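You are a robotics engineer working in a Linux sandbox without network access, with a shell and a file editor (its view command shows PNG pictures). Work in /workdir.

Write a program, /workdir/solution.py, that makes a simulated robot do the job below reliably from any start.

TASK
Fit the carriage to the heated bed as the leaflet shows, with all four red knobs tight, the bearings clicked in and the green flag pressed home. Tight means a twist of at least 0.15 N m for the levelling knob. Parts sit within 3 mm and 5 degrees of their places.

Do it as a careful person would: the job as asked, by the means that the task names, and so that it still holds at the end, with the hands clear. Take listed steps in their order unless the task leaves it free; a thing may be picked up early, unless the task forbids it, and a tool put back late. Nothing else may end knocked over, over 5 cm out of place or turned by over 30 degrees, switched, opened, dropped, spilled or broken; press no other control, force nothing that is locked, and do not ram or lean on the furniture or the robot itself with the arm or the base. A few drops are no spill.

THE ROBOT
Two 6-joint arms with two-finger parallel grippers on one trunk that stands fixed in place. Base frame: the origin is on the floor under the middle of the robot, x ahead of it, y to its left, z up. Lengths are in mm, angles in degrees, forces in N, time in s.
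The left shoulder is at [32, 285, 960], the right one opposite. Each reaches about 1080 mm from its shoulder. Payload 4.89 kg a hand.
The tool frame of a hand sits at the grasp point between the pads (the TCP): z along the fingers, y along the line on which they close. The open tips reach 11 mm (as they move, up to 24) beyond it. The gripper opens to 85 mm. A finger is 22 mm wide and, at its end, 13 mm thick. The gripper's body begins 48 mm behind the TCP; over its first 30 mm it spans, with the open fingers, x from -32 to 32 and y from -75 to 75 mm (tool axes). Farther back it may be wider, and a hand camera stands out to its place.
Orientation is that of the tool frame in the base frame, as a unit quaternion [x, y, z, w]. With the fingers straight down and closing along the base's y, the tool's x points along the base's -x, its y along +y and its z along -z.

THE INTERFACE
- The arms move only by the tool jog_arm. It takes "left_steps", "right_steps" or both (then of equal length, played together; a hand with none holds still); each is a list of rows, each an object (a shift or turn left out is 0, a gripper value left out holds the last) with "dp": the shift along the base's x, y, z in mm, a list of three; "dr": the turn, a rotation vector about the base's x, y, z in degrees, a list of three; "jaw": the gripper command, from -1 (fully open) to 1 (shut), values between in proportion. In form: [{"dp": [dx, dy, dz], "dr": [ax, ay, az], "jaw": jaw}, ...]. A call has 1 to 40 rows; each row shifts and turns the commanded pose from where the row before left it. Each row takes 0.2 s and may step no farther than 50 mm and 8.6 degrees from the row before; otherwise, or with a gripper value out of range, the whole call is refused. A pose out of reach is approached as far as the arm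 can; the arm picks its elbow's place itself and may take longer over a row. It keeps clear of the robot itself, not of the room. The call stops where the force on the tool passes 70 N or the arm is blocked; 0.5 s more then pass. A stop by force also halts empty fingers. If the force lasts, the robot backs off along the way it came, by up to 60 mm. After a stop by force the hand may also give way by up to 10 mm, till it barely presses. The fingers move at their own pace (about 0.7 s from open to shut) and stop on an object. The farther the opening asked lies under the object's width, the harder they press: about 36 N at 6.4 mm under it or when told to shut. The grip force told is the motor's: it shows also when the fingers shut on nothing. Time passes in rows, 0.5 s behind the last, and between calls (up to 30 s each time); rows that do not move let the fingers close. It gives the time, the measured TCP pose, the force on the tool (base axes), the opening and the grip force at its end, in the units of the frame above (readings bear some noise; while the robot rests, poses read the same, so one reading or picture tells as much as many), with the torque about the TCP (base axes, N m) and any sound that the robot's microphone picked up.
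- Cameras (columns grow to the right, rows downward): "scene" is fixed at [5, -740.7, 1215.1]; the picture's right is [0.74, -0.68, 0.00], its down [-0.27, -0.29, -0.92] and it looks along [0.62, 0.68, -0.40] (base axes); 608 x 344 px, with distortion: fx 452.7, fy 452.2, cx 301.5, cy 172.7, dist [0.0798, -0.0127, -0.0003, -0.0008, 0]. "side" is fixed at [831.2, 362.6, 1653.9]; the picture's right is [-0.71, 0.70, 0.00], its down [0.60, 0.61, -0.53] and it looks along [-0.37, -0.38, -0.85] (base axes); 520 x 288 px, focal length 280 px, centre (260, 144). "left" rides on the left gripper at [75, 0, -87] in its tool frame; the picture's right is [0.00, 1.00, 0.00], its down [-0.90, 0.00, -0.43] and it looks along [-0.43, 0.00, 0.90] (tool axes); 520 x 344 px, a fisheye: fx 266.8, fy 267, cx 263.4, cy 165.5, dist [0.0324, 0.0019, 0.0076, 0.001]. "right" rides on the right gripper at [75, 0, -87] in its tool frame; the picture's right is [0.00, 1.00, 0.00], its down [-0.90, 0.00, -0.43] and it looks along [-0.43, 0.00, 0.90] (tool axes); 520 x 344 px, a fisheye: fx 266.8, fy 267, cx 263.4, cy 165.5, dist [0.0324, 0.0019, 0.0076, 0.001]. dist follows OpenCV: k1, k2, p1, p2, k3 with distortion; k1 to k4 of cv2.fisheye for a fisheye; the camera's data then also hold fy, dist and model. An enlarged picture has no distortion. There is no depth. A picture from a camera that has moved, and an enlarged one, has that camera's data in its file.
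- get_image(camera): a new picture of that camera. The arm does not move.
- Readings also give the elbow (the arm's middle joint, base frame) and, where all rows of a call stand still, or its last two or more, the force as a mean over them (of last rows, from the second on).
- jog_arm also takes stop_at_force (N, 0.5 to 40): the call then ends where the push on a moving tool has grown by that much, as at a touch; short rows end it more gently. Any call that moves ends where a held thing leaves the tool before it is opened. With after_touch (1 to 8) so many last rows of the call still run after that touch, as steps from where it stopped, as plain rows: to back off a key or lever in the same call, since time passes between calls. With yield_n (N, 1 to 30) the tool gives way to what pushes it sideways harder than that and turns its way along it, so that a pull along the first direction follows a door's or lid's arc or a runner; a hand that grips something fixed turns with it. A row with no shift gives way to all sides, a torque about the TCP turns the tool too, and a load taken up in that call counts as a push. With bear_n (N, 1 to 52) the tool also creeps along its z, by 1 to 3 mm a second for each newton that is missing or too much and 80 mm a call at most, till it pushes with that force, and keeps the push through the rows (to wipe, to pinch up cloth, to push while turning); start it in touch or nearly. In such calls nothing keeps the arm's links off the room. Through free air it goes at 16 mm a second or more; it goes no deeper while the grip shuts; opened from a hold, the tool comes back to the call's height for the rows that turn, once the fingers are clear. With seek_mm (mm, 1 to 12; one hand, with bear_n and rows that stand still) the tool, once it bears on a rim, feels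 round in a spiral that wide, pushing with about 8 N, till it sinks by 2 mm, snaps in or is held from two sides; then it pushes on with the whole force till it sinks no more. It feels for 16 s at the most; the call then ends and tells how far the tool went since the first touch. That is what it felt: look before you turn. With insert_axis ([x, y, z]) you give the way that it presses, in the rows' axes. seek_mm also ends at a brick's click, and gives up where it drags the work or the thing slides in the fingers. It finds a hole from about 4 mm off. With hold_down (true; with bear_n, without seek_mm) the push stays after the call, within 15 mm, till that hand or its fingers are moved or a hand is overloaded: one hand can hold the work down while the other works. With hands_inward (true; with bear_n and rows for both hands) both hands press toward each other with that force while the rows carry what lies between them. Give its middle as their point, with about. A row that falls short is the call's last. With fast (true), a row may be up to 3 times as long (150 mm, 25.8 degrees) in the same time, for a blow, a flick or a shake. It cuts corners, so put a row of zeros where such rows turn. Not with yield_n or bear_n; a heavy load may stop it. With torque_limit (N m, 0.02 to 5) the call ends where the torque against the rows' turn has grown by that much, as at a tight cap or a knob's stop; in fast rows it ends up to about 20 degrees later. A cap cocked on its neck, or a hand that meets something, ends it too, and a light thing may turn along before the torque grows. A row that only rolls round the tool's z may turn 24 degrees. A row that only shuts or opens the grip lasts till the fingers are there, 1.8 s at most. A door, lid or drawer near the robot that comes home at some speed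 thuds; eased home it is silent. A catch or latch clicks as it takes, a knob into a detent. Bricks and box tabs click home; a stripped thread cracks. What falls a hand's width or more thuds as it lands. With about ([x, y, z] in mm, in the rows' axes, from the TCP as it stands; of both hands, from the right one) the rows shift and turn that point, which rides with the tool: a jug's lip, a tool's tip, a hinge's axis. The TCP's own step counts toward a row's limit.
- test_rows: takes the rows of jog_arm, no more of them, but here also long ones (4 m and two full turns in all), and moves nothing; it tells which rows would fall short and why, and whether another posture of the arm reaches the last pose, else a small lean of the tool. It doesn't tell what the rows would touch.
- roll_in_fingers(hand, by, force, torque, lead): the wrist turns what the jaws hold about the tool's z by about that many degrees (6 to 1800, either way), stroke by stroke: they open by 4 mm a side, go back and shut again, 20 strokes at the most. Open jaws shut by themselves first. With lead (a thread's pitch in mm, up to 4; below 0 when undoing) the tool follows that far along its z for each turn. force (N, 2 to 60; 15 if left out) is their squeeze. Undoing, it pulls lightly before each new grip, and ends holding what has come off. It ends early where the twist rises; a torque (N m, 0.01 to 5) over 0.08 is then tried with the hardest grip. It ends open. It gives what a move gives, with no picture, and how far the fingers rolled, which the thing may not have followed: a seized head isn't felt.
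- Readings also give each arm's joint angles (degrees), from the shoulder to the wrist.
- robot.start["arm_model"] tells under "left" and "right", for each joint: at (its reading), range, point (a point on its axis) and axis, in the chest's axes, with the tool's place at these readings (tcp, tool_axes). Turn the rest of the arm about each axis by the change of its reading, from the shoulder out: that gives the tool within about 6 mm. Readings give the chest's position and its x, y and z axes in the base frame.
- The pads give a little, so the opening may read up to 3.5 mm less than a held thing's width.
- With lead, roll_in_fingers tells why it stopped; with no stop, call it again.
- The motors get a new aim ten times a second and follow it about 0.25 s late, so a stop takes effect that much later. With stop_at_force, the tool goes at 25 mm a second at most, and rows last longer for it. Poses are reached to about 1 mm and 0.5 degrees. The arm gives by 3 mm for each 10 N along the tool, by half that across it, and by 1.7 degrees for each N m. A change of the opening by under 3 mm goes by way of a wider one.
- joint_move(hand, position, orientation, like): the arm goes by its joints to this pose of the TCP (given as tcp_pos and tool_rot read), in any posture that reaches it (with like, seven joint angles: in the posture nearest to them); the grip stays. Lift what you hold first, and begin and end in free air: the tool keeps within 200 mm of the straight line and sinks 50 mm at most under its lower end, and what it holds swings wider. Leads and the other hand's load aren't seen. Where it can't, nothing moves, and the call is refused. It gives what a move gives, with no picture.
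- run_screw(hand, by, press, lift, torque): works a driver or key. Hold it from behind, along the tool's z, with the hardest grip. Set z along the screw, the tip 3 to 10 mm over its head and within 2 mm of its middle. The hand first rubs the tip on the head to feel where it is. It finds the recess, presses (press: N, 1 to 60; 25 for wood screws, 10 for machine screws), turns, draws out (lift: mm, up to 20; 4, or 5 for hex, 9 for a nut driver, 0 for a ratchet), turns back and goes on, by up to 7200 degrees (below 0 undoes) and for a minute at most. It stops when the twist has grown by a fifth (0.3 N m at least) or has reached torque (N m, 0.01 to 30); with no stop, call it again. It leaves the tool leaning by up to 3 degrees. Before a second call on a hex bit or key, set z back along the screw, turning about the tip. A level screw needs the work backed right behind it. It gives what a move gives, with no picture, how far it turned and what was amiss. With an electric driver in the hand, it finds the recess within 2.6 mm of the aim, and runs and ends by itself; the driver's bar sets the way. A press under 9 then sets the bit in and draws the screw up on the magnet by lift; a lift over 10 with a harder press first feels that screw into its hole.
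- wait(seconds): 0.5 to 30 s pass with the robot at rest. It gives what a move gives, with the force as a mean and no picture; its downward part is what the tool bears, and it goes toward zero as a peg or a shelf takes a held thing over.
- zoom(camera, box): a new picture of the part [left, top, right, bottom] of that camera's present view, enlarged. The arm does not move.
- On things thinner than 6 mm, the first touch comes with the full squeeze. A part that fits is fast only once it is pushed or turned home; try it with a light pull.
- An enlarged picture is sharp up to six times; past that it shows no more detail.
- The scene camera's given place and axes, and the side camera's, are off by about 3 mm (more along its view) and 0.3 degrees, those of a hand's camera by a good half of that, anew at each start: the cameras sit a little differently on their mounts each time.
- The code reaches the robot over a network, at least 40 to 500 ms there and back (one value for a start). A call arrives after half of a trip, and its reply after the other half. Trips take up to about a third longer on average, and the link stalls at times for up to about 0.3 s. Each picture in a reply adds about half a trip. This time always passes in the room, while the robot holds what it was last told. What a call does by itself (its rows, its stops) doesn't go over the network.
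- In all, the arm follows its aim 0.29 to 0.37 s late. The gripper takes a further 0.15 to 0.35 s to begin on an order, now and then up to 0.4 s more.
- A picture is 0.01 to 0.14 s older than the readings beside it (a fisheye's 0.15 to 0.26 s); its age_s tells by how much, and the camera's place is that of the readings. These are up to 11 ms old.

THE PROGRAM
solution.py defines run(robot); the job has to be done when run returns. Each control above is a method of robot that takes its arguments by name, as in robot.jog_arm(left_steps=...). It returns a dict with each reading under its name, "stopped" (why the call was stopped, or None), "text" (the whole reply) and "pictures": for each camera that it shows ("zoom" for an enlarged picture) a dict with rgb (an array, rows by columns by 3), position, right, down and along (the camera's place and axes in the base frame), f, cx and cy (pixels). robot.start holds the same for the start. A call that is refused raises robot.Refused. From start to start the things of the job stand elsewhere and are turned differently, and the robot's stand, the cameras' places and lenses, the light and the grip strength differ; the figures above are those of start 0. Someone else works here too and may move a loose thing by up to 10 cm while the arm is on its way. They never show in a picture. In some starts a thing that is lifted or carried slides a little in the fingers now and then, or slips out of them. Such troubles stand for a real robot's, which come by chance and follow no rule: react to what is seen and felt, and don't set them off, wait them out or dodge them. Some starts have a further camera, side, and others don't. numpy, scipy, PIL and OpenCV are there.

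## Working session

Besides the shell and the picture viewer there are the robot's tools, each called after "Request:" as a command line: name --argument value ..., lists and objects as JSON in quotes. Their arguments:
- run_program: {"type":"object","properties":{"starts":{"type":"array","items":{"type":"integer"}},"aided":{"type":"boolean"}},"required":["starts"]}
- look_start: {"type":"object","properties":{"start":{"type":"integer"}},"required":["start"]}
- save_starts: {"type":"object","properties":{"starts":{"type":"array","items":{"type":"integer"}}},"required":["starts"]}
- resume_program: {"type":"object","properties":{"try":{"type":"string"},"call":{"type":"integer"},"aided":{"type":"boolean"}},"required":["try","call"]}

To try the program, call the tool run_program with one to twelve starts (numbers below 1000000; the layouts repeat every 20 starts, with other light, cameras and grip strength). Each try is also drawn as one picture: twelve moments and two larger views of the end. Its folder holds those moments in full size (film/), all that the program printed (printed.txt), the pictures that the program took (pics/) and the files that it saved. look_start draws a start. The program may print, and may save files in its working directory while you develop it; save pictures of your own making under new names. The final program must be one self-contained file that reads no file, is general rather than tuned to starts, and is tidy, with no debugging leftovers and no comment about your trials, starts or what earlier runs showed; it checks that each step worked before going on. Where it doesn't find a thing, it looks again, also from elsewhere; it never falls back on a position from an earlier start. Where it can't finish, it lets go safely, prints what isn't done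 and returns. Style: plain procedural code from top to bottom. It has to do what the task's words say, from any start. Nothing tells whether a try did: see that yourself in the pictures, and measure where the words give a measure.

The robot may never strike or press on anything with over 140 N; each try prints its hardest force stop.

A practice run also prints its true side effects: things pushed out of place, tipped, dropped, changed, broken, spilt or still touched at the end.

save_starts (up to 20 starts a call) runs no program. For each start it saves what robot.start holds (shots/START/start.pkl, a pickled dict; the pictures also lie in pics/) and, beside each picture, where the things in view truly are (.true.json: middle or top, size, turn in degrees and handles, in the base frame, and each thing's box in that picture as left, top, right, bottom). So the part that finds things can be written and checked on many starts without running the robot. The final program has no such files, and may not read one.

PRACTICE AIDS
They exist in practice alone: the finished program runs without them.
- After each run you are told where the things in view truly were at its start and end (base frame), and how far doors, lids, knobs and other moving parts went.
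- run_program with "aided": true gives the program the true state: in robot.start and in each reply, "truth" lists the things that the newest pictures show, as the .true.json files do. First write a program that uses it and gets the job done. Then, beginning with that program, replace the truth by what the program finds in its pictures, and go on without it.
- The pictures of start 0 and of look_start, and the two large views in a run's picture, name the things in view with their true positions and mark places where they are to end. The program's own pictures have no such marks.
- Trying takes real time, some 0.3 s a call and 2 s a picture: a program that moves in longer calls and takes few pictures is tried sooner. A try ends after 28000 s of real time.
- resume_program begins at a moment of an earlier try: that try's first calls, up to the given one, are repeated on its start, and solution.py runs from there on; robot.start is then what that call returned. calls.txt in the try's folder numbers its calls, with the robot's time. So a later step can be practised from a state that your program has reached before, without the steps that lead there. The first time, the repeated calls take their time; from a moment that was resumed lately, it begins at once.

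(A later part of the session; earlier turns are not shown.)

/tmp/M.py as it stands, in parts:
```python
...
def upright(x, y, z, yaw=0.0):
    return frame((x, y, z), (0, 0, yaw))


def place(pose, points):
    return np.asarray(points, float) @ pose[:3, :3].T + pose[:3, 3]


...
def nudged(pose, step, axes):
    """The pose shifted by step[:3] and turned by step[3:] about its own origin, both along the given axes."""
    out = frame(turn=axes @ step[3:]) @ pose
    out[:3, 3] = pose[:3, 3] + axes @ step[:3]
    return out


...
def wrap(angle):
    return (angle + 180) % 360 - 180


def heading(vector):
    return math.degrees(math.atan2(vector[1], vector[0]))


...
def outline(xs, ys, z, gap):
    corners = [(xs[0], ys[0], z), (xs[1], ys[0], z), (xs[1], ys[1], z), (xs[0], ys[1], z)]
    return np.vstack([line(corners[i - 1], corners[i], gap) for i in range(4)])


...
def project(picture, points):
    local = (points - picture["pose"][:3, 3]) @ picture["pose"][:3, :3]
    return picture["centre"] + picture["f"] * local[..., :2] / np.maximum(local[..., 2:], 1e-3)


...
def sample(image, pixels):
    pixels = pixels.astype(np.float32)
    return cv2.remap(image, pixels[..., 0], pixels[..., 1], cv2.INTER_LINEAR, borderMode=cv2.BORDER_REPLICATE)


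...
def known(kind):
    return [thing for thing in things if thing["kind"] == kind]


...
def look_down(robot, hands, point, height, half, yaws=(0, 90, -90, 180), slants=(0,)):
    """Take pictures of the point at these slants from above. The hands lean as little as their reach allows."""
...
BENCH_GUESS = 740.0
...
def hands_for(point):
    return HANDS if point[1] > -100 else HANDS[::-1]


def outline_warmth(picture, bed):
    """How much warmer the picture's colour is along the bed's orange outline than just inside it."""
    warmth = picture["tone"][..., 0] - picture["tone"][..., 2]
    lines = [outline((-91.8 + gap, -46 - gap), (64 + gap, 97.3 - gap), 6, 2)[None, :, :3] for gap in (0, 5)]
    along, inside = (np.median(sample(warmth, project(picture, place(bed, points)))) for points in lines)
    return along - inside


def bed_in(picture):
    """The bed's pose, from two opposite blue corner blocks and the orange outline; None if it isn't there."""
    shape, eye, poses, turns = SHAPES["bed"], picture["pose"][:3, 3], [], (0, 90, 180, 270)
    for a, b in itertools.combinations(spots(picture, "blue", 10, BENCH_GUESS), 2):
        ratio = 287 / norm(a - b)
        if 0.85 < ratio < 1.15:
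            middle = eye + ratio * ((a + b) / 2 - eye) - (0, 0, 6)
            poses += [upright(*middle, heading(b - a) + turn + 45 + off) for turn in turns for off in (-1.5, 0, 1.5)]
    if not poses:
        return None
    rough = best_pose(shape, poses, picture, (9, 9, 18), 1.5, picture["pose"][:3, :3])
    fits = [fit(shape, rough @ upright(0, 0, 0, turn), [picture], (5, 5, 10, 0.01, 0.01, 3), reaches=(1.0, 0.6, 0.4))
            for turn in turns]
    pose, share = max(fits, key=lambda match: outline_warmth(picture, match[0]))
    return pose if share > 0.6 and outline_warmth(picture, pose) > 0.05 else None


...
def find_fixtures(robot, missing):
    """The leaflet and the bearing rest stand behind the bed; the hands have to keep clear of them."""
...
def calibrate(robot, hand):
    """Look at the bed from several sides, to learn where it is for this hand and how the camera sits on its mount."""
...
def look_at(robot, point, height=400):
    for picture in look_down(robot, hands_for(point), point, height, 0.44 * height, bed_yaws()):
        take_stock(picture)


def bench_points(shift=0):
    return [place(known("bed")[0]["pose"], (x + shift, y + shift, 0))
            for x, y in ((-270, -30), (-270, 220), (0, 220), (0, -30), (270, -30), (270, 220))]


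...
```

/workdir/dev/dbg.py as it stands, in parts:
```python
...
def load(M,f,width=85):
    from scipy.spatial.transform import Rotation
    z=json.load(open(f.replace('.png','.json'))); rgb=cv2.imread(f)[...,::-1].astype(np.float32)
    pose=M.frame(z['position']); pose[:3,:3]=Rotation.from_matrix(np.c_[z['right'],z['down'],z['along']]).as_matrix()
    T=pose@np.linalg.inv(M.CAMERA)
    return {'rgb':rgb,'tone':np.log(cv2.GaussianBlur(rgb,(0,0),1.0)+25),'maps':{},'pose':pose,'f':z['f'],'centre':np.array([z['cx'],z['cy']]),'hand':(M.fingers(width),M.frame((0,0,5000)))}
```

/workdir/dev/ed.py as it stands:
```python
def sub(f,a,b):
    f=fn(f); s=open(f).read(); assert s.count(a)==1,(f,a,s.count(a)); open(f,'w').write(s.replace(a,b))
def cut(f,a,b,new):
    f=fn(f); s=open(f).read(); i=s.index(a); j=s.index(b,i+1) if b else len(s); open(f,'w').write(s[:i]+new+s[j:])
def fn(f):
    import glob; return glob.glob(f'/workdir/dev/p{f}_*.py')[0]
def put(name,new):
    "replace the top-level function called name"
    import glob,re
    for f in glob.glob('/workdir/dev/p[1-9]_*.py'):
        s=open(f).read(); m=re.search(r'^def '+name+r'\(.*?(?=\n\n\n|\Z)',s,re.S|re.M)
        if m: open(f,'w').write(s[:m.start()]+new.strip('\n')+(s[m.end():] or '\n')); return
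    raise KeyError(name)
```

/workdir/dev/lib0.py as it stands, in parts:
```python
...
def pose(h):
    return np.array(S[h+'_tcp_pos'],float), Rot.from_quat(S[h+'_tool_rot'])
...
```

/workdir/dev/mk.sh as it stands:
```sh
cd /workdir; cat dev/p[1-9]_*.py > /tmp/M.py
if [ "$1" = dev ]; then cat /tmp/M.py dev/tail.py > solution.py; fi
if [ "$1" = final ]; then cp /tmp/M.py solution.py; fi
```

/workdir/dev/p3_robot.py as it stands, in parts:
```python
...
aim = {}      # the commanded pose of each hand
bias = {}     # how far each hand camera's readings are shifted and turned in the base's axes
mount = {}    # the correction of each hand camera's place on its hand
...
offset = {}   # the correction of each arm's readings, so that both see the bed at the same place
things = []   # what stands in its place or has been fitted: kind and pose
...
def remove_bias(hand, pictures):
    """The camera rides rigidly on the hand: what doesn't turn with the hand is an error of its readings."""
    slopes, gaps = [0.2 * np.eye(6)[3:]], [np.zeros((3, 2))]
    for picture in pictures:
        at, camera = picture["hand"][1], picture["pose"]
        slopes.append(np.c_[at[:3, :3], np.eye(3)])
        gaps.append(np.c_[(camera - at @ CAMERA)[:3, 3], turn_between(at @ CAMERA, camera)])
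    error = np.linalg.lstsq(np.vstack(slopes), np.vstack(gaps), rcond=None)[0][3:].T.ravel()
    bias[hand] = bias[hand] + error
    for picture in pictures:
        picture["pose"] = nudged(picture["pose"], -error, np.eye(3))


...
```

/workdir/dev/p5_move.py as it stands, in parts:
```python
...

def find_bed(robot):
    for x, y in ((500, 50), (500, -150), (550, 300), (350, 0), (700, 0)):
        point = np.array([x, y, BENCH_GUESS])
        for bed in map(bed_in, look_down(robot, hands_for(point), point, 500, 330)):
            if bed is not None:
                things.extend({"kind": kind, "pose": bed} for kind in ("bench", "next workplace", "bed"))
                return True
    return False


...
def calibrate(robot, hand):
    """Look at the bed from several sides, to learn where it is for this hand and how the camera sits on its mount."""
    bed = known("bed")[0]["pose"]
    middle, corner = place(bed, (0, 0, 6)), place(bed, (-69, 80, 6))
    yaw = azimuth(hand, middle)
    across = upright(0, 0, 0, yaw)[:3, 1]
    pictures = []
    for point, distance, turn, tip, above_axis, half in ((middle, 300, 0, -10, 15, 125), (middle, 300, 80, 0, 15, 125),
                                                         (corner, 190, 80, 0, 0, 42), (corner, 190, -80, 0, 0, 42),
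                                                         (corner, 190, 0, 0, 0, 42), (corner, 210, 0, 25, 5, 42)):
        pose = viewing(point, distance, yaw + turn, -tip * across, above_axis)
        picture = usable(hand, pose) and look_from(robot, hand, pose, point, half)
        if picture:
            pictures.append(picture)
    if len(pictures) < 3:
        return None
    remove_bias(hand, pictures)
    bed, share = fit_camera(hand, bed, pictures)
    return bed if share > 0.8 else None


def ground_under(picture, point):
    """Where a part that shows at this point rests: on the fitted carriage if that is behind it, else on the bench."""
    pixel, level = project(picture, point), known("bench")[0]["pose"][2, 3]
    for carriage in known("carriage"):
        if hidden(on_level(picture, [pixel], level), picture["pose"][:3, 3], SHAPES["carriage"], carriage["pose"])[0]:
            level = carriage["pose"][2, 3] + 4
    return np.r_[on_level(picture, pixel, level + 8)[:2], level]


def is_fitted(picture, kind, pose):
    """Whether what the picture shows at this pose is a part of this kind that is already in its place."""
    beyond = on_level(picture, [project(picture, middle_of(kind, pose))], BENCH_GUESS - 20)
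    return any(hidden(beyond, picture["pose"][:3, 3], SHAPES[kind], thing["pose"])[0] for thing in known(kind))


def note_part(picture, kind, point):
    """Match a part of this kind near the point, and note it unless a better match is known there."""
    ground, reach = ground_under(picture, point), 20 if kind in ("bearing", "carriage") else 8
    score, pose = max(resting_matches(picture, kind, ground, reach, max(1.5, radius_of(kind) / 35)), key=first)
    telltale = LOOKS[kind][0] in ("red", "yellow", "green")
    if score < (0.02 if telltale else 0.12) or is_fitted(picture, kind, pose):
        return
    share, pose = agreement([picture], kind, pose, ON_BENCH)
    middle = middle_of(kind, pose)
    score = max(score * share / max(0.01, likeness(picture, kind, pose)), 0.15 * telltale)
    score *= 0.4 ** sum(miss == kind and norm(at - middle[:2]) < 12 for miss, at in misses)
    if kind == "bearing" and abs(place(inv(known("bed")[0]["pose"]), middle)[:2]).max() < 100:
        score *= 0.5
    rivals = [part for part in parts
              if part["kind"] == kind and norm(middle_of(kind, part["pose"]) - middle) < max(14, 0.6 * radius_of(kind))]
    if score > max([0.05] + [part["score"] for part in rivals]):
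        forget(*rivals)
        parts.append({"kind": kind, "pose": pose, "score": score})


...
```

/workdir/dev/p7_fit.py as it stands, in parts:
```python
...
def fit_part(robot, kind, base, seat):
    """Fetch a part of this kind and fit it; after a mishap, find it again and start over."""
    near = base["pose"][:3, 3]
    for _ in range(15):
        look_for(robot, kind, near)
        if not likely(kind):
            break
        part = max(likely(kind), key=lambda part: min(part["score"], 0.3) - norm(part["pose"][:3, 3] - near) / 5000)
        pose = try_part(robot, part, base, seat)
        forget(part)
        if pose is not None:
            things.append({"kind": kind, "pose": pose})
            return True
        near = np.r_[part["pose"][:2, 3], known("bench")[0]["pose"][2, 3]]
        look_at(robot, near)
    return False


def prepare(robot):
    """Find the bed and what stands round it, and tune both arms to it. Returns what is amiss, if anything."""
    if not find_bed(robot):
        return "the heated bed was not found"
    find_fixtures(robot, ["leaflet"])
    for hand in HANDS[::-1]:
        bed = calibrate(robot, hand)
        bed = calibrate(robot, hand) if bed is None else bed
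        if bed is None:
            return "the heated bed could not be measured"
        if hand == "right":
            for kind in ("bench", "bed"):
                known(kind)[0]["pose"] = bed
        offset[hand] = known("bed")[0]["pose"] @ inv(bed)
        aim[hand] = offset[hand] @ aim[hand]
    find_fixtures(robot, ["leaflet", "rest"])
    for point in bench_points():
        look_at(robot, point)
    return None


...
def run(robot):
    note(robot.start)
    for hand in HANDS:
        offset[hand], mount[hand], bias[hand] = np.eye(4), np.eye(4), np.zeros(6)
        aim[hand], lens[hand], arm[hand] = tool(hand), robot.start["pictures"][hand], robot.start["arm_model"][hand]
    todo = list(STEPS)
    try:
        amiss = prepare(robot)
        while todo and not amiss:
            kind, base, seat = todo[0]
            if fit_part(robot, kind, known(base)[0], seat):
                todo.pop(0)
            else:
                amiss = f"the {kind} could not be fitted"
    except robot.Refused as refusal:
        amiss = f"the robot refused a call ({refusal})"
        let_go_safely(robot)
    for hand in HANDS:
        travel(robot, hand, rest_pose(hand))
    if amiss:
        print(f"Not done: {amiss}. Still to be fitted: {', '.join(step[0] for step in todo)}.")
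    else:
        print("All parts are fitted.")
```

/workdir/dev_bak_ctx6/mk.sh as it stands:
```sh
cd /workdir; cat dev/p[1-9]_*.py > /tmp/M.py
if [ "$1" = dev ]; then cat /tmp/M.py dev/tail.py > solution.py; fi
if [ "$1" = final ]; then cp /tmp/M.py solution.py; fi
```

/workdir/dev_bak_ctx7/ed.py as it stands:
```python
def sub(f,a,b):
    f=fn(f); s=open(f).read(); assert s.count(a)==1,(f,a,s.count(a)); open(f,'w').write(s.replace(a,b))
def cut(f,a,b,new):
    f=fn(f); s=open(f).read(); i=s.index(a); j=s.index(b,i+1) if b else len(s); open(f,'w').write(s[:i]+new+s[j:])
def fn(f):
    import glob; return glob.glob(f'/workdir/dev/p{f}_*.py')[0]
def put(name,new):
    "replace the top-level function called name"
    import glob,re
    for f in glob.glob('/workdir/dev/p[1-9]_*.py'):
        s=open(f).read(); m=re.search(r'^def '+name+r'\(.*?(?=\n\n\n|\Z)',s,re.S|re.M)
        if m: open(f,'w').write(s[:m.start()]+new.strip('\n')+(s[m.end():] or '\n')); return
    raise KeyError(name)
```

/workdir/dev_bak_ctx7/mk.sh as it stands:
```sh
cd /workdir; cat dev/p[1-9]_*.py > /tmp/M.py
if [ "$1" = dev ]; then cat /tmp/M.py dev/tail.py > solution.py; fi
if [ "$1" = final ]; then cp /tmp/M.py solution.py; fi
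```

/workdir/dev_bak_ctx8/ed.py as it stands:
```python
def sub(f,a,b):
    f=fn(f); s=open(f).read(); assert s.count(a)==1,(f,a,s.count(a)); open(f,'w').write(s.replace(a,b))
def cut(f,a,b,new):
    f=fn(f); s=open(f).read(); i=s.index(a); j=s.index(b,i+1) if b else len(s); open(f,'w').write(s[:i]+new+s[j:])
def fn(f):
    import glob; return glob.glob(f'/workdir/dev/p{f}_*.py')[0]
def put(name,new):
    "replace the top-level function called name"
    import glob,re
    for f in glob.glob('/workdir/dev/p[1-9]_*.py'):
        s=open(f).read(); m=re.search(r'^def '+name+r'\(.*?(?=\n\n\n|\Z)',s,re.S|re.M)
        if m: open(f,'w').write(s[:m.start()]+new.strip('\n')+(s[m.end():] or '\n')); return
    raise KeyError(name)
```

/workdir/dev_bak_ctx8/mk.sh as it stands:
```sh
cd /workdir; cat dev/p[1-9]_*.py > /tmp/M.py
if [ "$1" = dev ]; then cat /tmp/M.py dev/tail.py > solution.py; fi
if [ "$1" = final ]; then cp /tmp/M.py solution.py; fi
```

View /tmp/a.png

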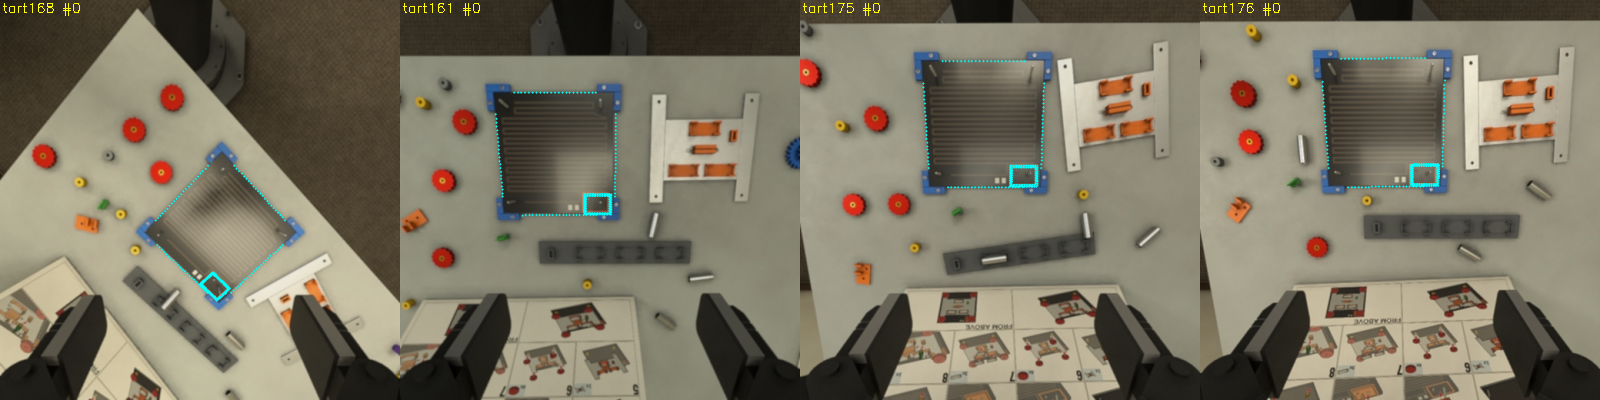

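```bash
cd /workdir; cat > /tmp/e2.py <<'E'
from ed import *
put('outline_warmth','''
def outline_warmth(picture, bed):
    """How much warmer the picture's colour is along the bed's orange outline than inside it."""
    warmth = picture["tone"][..., 0] - picture["tone"][..., 2]
    lines = [outline((-92 + gap, -46 - gap), (64 + gap, 97 - gap), 6, 2)[None, :, :3] for gap in (-2, 0, 2, 4, 11)]
    *along, inside = (np.median(sample(warmth, project(picture, place(bed, points)))) for points in lines)
    return max(along) - inside
''')
sub(5,'share > 0.6 and outline_warmth(picture, pose) > 0.05','share > 0.45 and outline_warmth(picture, pose) > 0.06')
E
PYTHONPATH=dev python3 /tmp/e2.py; sh dev/mk.sh
cat > /tmp/c4.py <<'E'
import sys,glob,time; sys.path[:0]=['/tmp','/workdir/dev']
import M,show,numpy as np,pickle
from numpy.linalg import inv,norm
np.set_printoptions(precision=2,suppress=True,linewidth=200)
rows=[]
for d in sorted(glob.glob('/workdir/runs/0[23][0-9]_start*/rec.pkl')):
    run=d.split('/')[-2]
    if run[:3] not in('024','028','030','031','032'): continue
    truth=[t['pose'] for t in pickle.load(open(d,'rb'))['things'] if t['kind']=='bench'][0]
    p,rec=show.pic(run,0); f=M.fit; L=[]
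    def g(*a,**k):
        r=f(*a,**k); L.append((M.outline_warmth(p,r[0]),r[1])); return r
    M.fit=g; b=M.bed_in(p); M.fit=f
    L.sort(reverse=True)
    rows.append((L[0][0],L[1][0],L[0][1],run,None if b is None else ((b-truth)[:3,3].round(0).tolist(),round(M.wrap(M.heading(b[:3,0])-M.heading(truth[:3,0])),1))))
for key in (lambda r:r[0],lambda r:-r[1],lambda r:r[2],lambda r:-(1e3 if r[4] is None else abs(r[4][1])*5+norm(r[4][0]))):
    for r in sorted(rows,key=key)[:6]: print('%.2f %.2f share %.2f'%r[:3],*r[3:])
    print()
E
python3 /tmp/c4.py
```

```text
0.16 -0.01 share 0.97 031_start179 ([-2.0, 1.0, -3.0], -0.3)
0.22 -0.01 share 0.98 030_start156 ([1.0, -1.0, -0.0], -0.3)
0.22 -0.01 share 0.97 030_start158 ([-2.0, -4.0, -1.0], -0.2)
0.23 -0.01 share 0.97 028_start154 ([1.0, 0.0, 1.0], 0.2)
0.23 -0.01 share 0.78 032_start199 ([0.0, 0.0, 0.0], -179.9)
0.23 -0.01 share 0.89 028_start143 ([1.0, -1.0, 0.0], -0.3)

0.43 0.01 share 0.68 024_start126 ([-3.0, -4.0, 5.0], 0.0)
0.31 0.01 share 0.86 024_start137 ([0.0, -0.0, -1.0], 0.2)
0.39 0.01 share 0.93 024_start133 ([-0.0, 2.0, 6.0], 0.2)
0.29 0.00 share 0.69 030_start153 ([-0.0, 2.0, -2.0], -0.5)
0.36 0.00 share 0.67 032_start208 ([-0.0, 0.0, 6.0], 0.8)
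0.28 0.00 share 0.79 031_start188 ([-4.0, -2.0, 8.0], 0.0)

0.24 -0.00 share 0.54 032_start176 ([2.0, 2.0, 4.0], 0.4)
0.30 0.00 share 0.56 030_start168 ([1.0, -0.0, 4.0], 0.3)
0.34 -0.01 share 0.58 031_start175 ([4.0, 4.0, -1.0], -0.0)
0.29 -0.00 share 0.62 031_start161 ([1.0, 5.0, 10.0], 0.2)
0.47 -0.01 share 0.63 030_start150 ([1.0, 0.0, 2.0], -0.2)
0.29 0.00 share 0.63 028_start142 ([-1.0, -1.0, 3.0], 0.1)

0.23 -0.01 share 0.78 032_start199 ([0.0, 0.0, 0.0], -179.9)
0.29 -0.00 share 0.62 031_start161 ([1.0, 5.0, 10.0], 0.2)
0.43 0.00 share 0.70 028_start148 ([-3.0, 2.0, 7.0], 0.5)
0.48 -0.00 share 0.80 028_start146 ([-5.0, -4.0, 5.0], 0.4)
0.36 0.00 share 0.67 032_start208 ([-0.0, 0.0, 6.0], 0.8)
0.27 -0.00 share 0.98 024_start136 ([-5.0, 1.0, 5.0], -0.5)
```

```bash
cd /workdir; cat > /tmp/e3.py <<'E'
from ed import *
put('find_bed','''
def find_bed(robot, point):
    """Look for the bed from over the point. True if it is found."""
    for bed in map(bed_in, look_down(robot, hands_for(point), point, 500, 330)):
        if bed is not None:
            things[:] = [{"kind": kind, "pose": bed} for kind in ("bench", "next workplace", "bed")]
            find_fixtures(robot, ["leaflet"])
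            return True
    return False
''')
sub(5,'''    across = upright(0, 0, 0, yaw)[:3, 1]
    pictures = []
''','''    across = upright(0, 0, 0, yaw)[:3, 1]
    pictures, mount[hand], bias[hand] = [], np.eye(4), np.zeros(6)
''')
sub(3,'''    error = np.linalg.lstsq(np.vstack(slopes), np.vstack(gaps), rcond=None)[0][3:].T.ravel()
    bias[hand] = bias[hand] + error
    for picture in pictures:
        picture["pose"] = nudged(picture["pose"], -error, np.eye(3))
''','''    bias[hand] = np.linalg.lstsq(np.vstack(slopes), np.vstack(gaps), rcond=None)[0][3:].T.ravel()
    for picture in pictures:
        picture["pose"] = nudged(picture["pose"], -bias[hand], np.eye(3))
''')
sub(5,'''    return bed if share > 0.8 else None

''','''    return bed if share > 0.8 else None


def tune_arms(robot):
    """Measure the bed with each hand, and correct the left arm so that both agree. True if that worked."""
    right = calibrate(robot, "right")
    if right is None:
        return False
    for kind in ("bench", "bed"):
        known(kind)[0]["pose"] = right
    left = calibrate(robot, "left")
    if left is None:
        return False
    offset["left"] = right @ inv(left)
    aim["left"] = offset["left"] @ aim["left"]
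    return True

''')
put('prepare','''
def prepare(robot):
    """Find the bed, tune both arms to it and look over what lies round it. False if the bed isn't found."""
    for x, y in ((500, 50), (500, -150), (550, 300), (350, 0), (700, 0)):
        if find_bed(robot, np.array([x, y, BENCH_GUESS])) and tune_arms(robot):
            find_fixtures(robot, ["leaflet", "rest"])
            for point in bench_points():
                look_at(robot, point)
            return True
    return False
''')
sub(7,'amiss = prepare(robot)','amiss = None if prepare(robot) else "the heated bed was not found"')
sub(7,'for _ in range(15):\n        look_for','for _ in range(24):\n        look_for')
sub(5,'''    if kind == "bearing" and abs(place(inv(known("bed")[0]["pose"]), middle)[:2]).max() < 100:
        score *= 0.5
''','''    on_bed = abs(place(inv(known("bed")[0]["pose"]), middle)[:2]).max() < 100
    if kind == "bearing" and on_bed or kind == "short spacer" and abs(pose[2, 2]) < 0.5:
        score *= 0.5
''')
E
PYTHONPATH=dev python3 /tmp/e3.py; sh dev/mk.sh; grep -E "TRY (short|long) spacer FAILED|TRY strain relief FAILED" runs/0[123]*/log.txt | cut -c1-100
```

```text
runs/016_start41/log.txt:149 TRY strain relief FAILED
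runs/020_start83/log.txt:158 TRY strain relief FAILED
runs/020_start84/log.txt:336 TRY long spacer FAILED
runs/020_start84/log.txt:340 TRY long spacer FAILED
runs/020_start84/log.txt:382 TRY long spacer FAILED
runs/020_start87/log.txt:209 TRY short spacer FAILED
runs/021_start102/log.txt:326 TRY long spacer FAILED
runs/024_start128/log.txt:237 TRY short spacer FAILED
runs/024_start129/log.txt:178 TRY strain relief FAILED
runs/024_start133/log.txt:328 TRY long spacer FAILED
runs/028_start146/log.txt:283 TRY short spacer FAILED
runs/028_start148/log.txt:270 TRY long spacer FAILED
runs/029_start138/log.txt:355 TRY long spacer FAILED
runs/029_start138/log.txt:517 TRY long spacer FAILED
runs/029_start148/log.txt:256 TRY long spacer FAILED
runs/030_start157/log.txt:352 TRY long spacer FAILED
runs/030_start158/log.txt:186 TRY strain relief FAILED
runs/030_start159/log.txt:132 TRY strain relief FAILED
runs/031_start164/log.txt:181 TRY short spacer FAILED
runs/031_start167/log.txt:142 TRY strain relief FAILED
runs/031_start167/log.txt:280 TRY long spacer FAILED
runs/031_start179/log.txt:270 TRY long spacer FAILED
runs/032_start174/log.txt:210 TRY short spacer FAILED
runs/032_start187/log.txt:196 TRY short spacer FAILED
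runs/032_start187/log.txt:218 TRY short spacer FAILED
runs/032_start187/log.txt:237 TRY short spacer FAILED
runs/032_start187/log.txt:254 TRY short spacer FAILED
runs/032_start187/log.txt:270 TRY short spacer FAILED
runs/032_start187/log.txt:285 TRY short spacer FAILED
```

```bash
cd /workdir; for x in 020_start87:209 024_start128:237 024_start133:328 028_start146:283 030_start157:352 031_start164:181 031_start167:280 031_start179:270; do r=${x%:*}; t=${x#*:}; echo == $r; awk -v t=$t '$1>=t-45 && $1<=t+32' runs/$r/log.txt | grep -E "locate|pick |JOG|SLID|FAILED|SET" | cut -c1-170; done
```

```text
== 020_start87
177   locate short spacer #28 sc 0.29 True [282.2,-226.1,770.9][129.6,-0.4,-124.9] top 779.2 cpu 1
209   pick False open 27.8
209 TRY short spacer FAILED
227   locate short spacer #32 sc 0.28 True [478.7,-227.9,746.9][-0.0,-0.0,0.0] top 753.9 cpu 1
== 024_start128
222   locate short spacer #29 sc 0.55 True [441.3,-109.8,746.3][-0.0,0.0,0.0] top 753.3 cpu 1
237   pick False open 26.9
237 TRY short spacer FAILED
253   locate short spacer #34 sc 0.62 True [344.5,-118.3,746.3][-0.0,-0.0,0.0] top 753.3 cpu 1
== 024_start133
284   locate long spacer #35 sc 0.73 True [392.3,-92.5,749.9][0.0,-0.0,0.0] top 758.9 cpu 1
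305   pick True open 16.0
308   inhand #38 steady 0.84 SLID lost d [-4.0,-1.5,-0.0][-0.1,-0.1,-0.0]
328   SET DOWN
328 TRY long spacer FAILED
344   locate long spacer #41 sc 0.73 True [526.7,-73.1,749.9][0.0,-0.0,0.0] top 758.9 cpu 1
== 028_start146
268   locate short spacer #33 sc 0.61 True [622.4,-58.9,746.1][-0.0,0.0,0.0] top 753.1 cpu 1
283   pick False open 26.7
283 TRY short spacer FAILED
299   locate short spacer #38 sc 0.60 True [550.9,-71.2,746.1][-0.0,0.0,-0.0] top 753.1 cpu 1
== 030_start157
314   pick True open 16.0
335     JOG right  it sank and bears again, or is held from two sides; the commanded pose is now the measured one ['the right tool went since the first touch: [0.9, -0.8,
352   locate long spacer #47 sc 0.76 False [681.6,-277.1,749.4][-0.0,0.0,0.0] top 758.4 cpu 0
352 TRY long spacer FAILED
363   locate long spacer #50 sc 0.73 True [720.6,-217.3,749.4][0.0,-0.0,0.0] top 758.4 cpu 1
381   pick True open 16.1
== 031_start164
145   pick True open 13.9
181   locate short spacer #29 sc 0.62 False [426.8,-254.7,747.1][-0.0,0.0,0.0] top 754.1 cpu 0
181 TRY short spacer FAILED
193   locate short spacer #32 sc 0.62 True [384.0,-294.1,747.1][-0.0,-0.0,4.7] top 754.1 cpu 1
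210   pick True open 16.1
== 031_start167
267   locate long spacer #39 sc 0.70 True [488.2,-66.2,749.1][-0.0,-0.0,0.0] top 758.1 cpu 1
280   pick False open 27.2
280 TRY long spacer FAILED
294   locate long spacer #44 sc 0.75 True [542.3,-87.9,749.1][-0.0,-0.0,0.0] top 758.1 cpu 1
312   pick True open 16.1
== 031_start179
243     JOG right  it sank and bears again, or is held from two sides; the commanded pose is now the measured one ['the right tool went since the first touch: [-1.0, 1.8,
260   locate long spacer #38 sc 0.75 True [412.9,-214.1,749.5][0.0,-0.0,0.0] top 758.5 cpu 1
270   pick False open 26.7
270 TRY long spacer FAILED
282   locate long spacer #43 sc 0.77 True [442.4,-271.7,749.5][0.0,-0.0,0.0] top 758.5 cpu 1
300   pick True open 16.0
```

```bash
cd /workdir; sh dev/mk.sh dev; awk 'length>120' /tmp/M.py; python3 -c "import ast;ast.parse(open('solution.py').read())"
```

```text
(no output)
```

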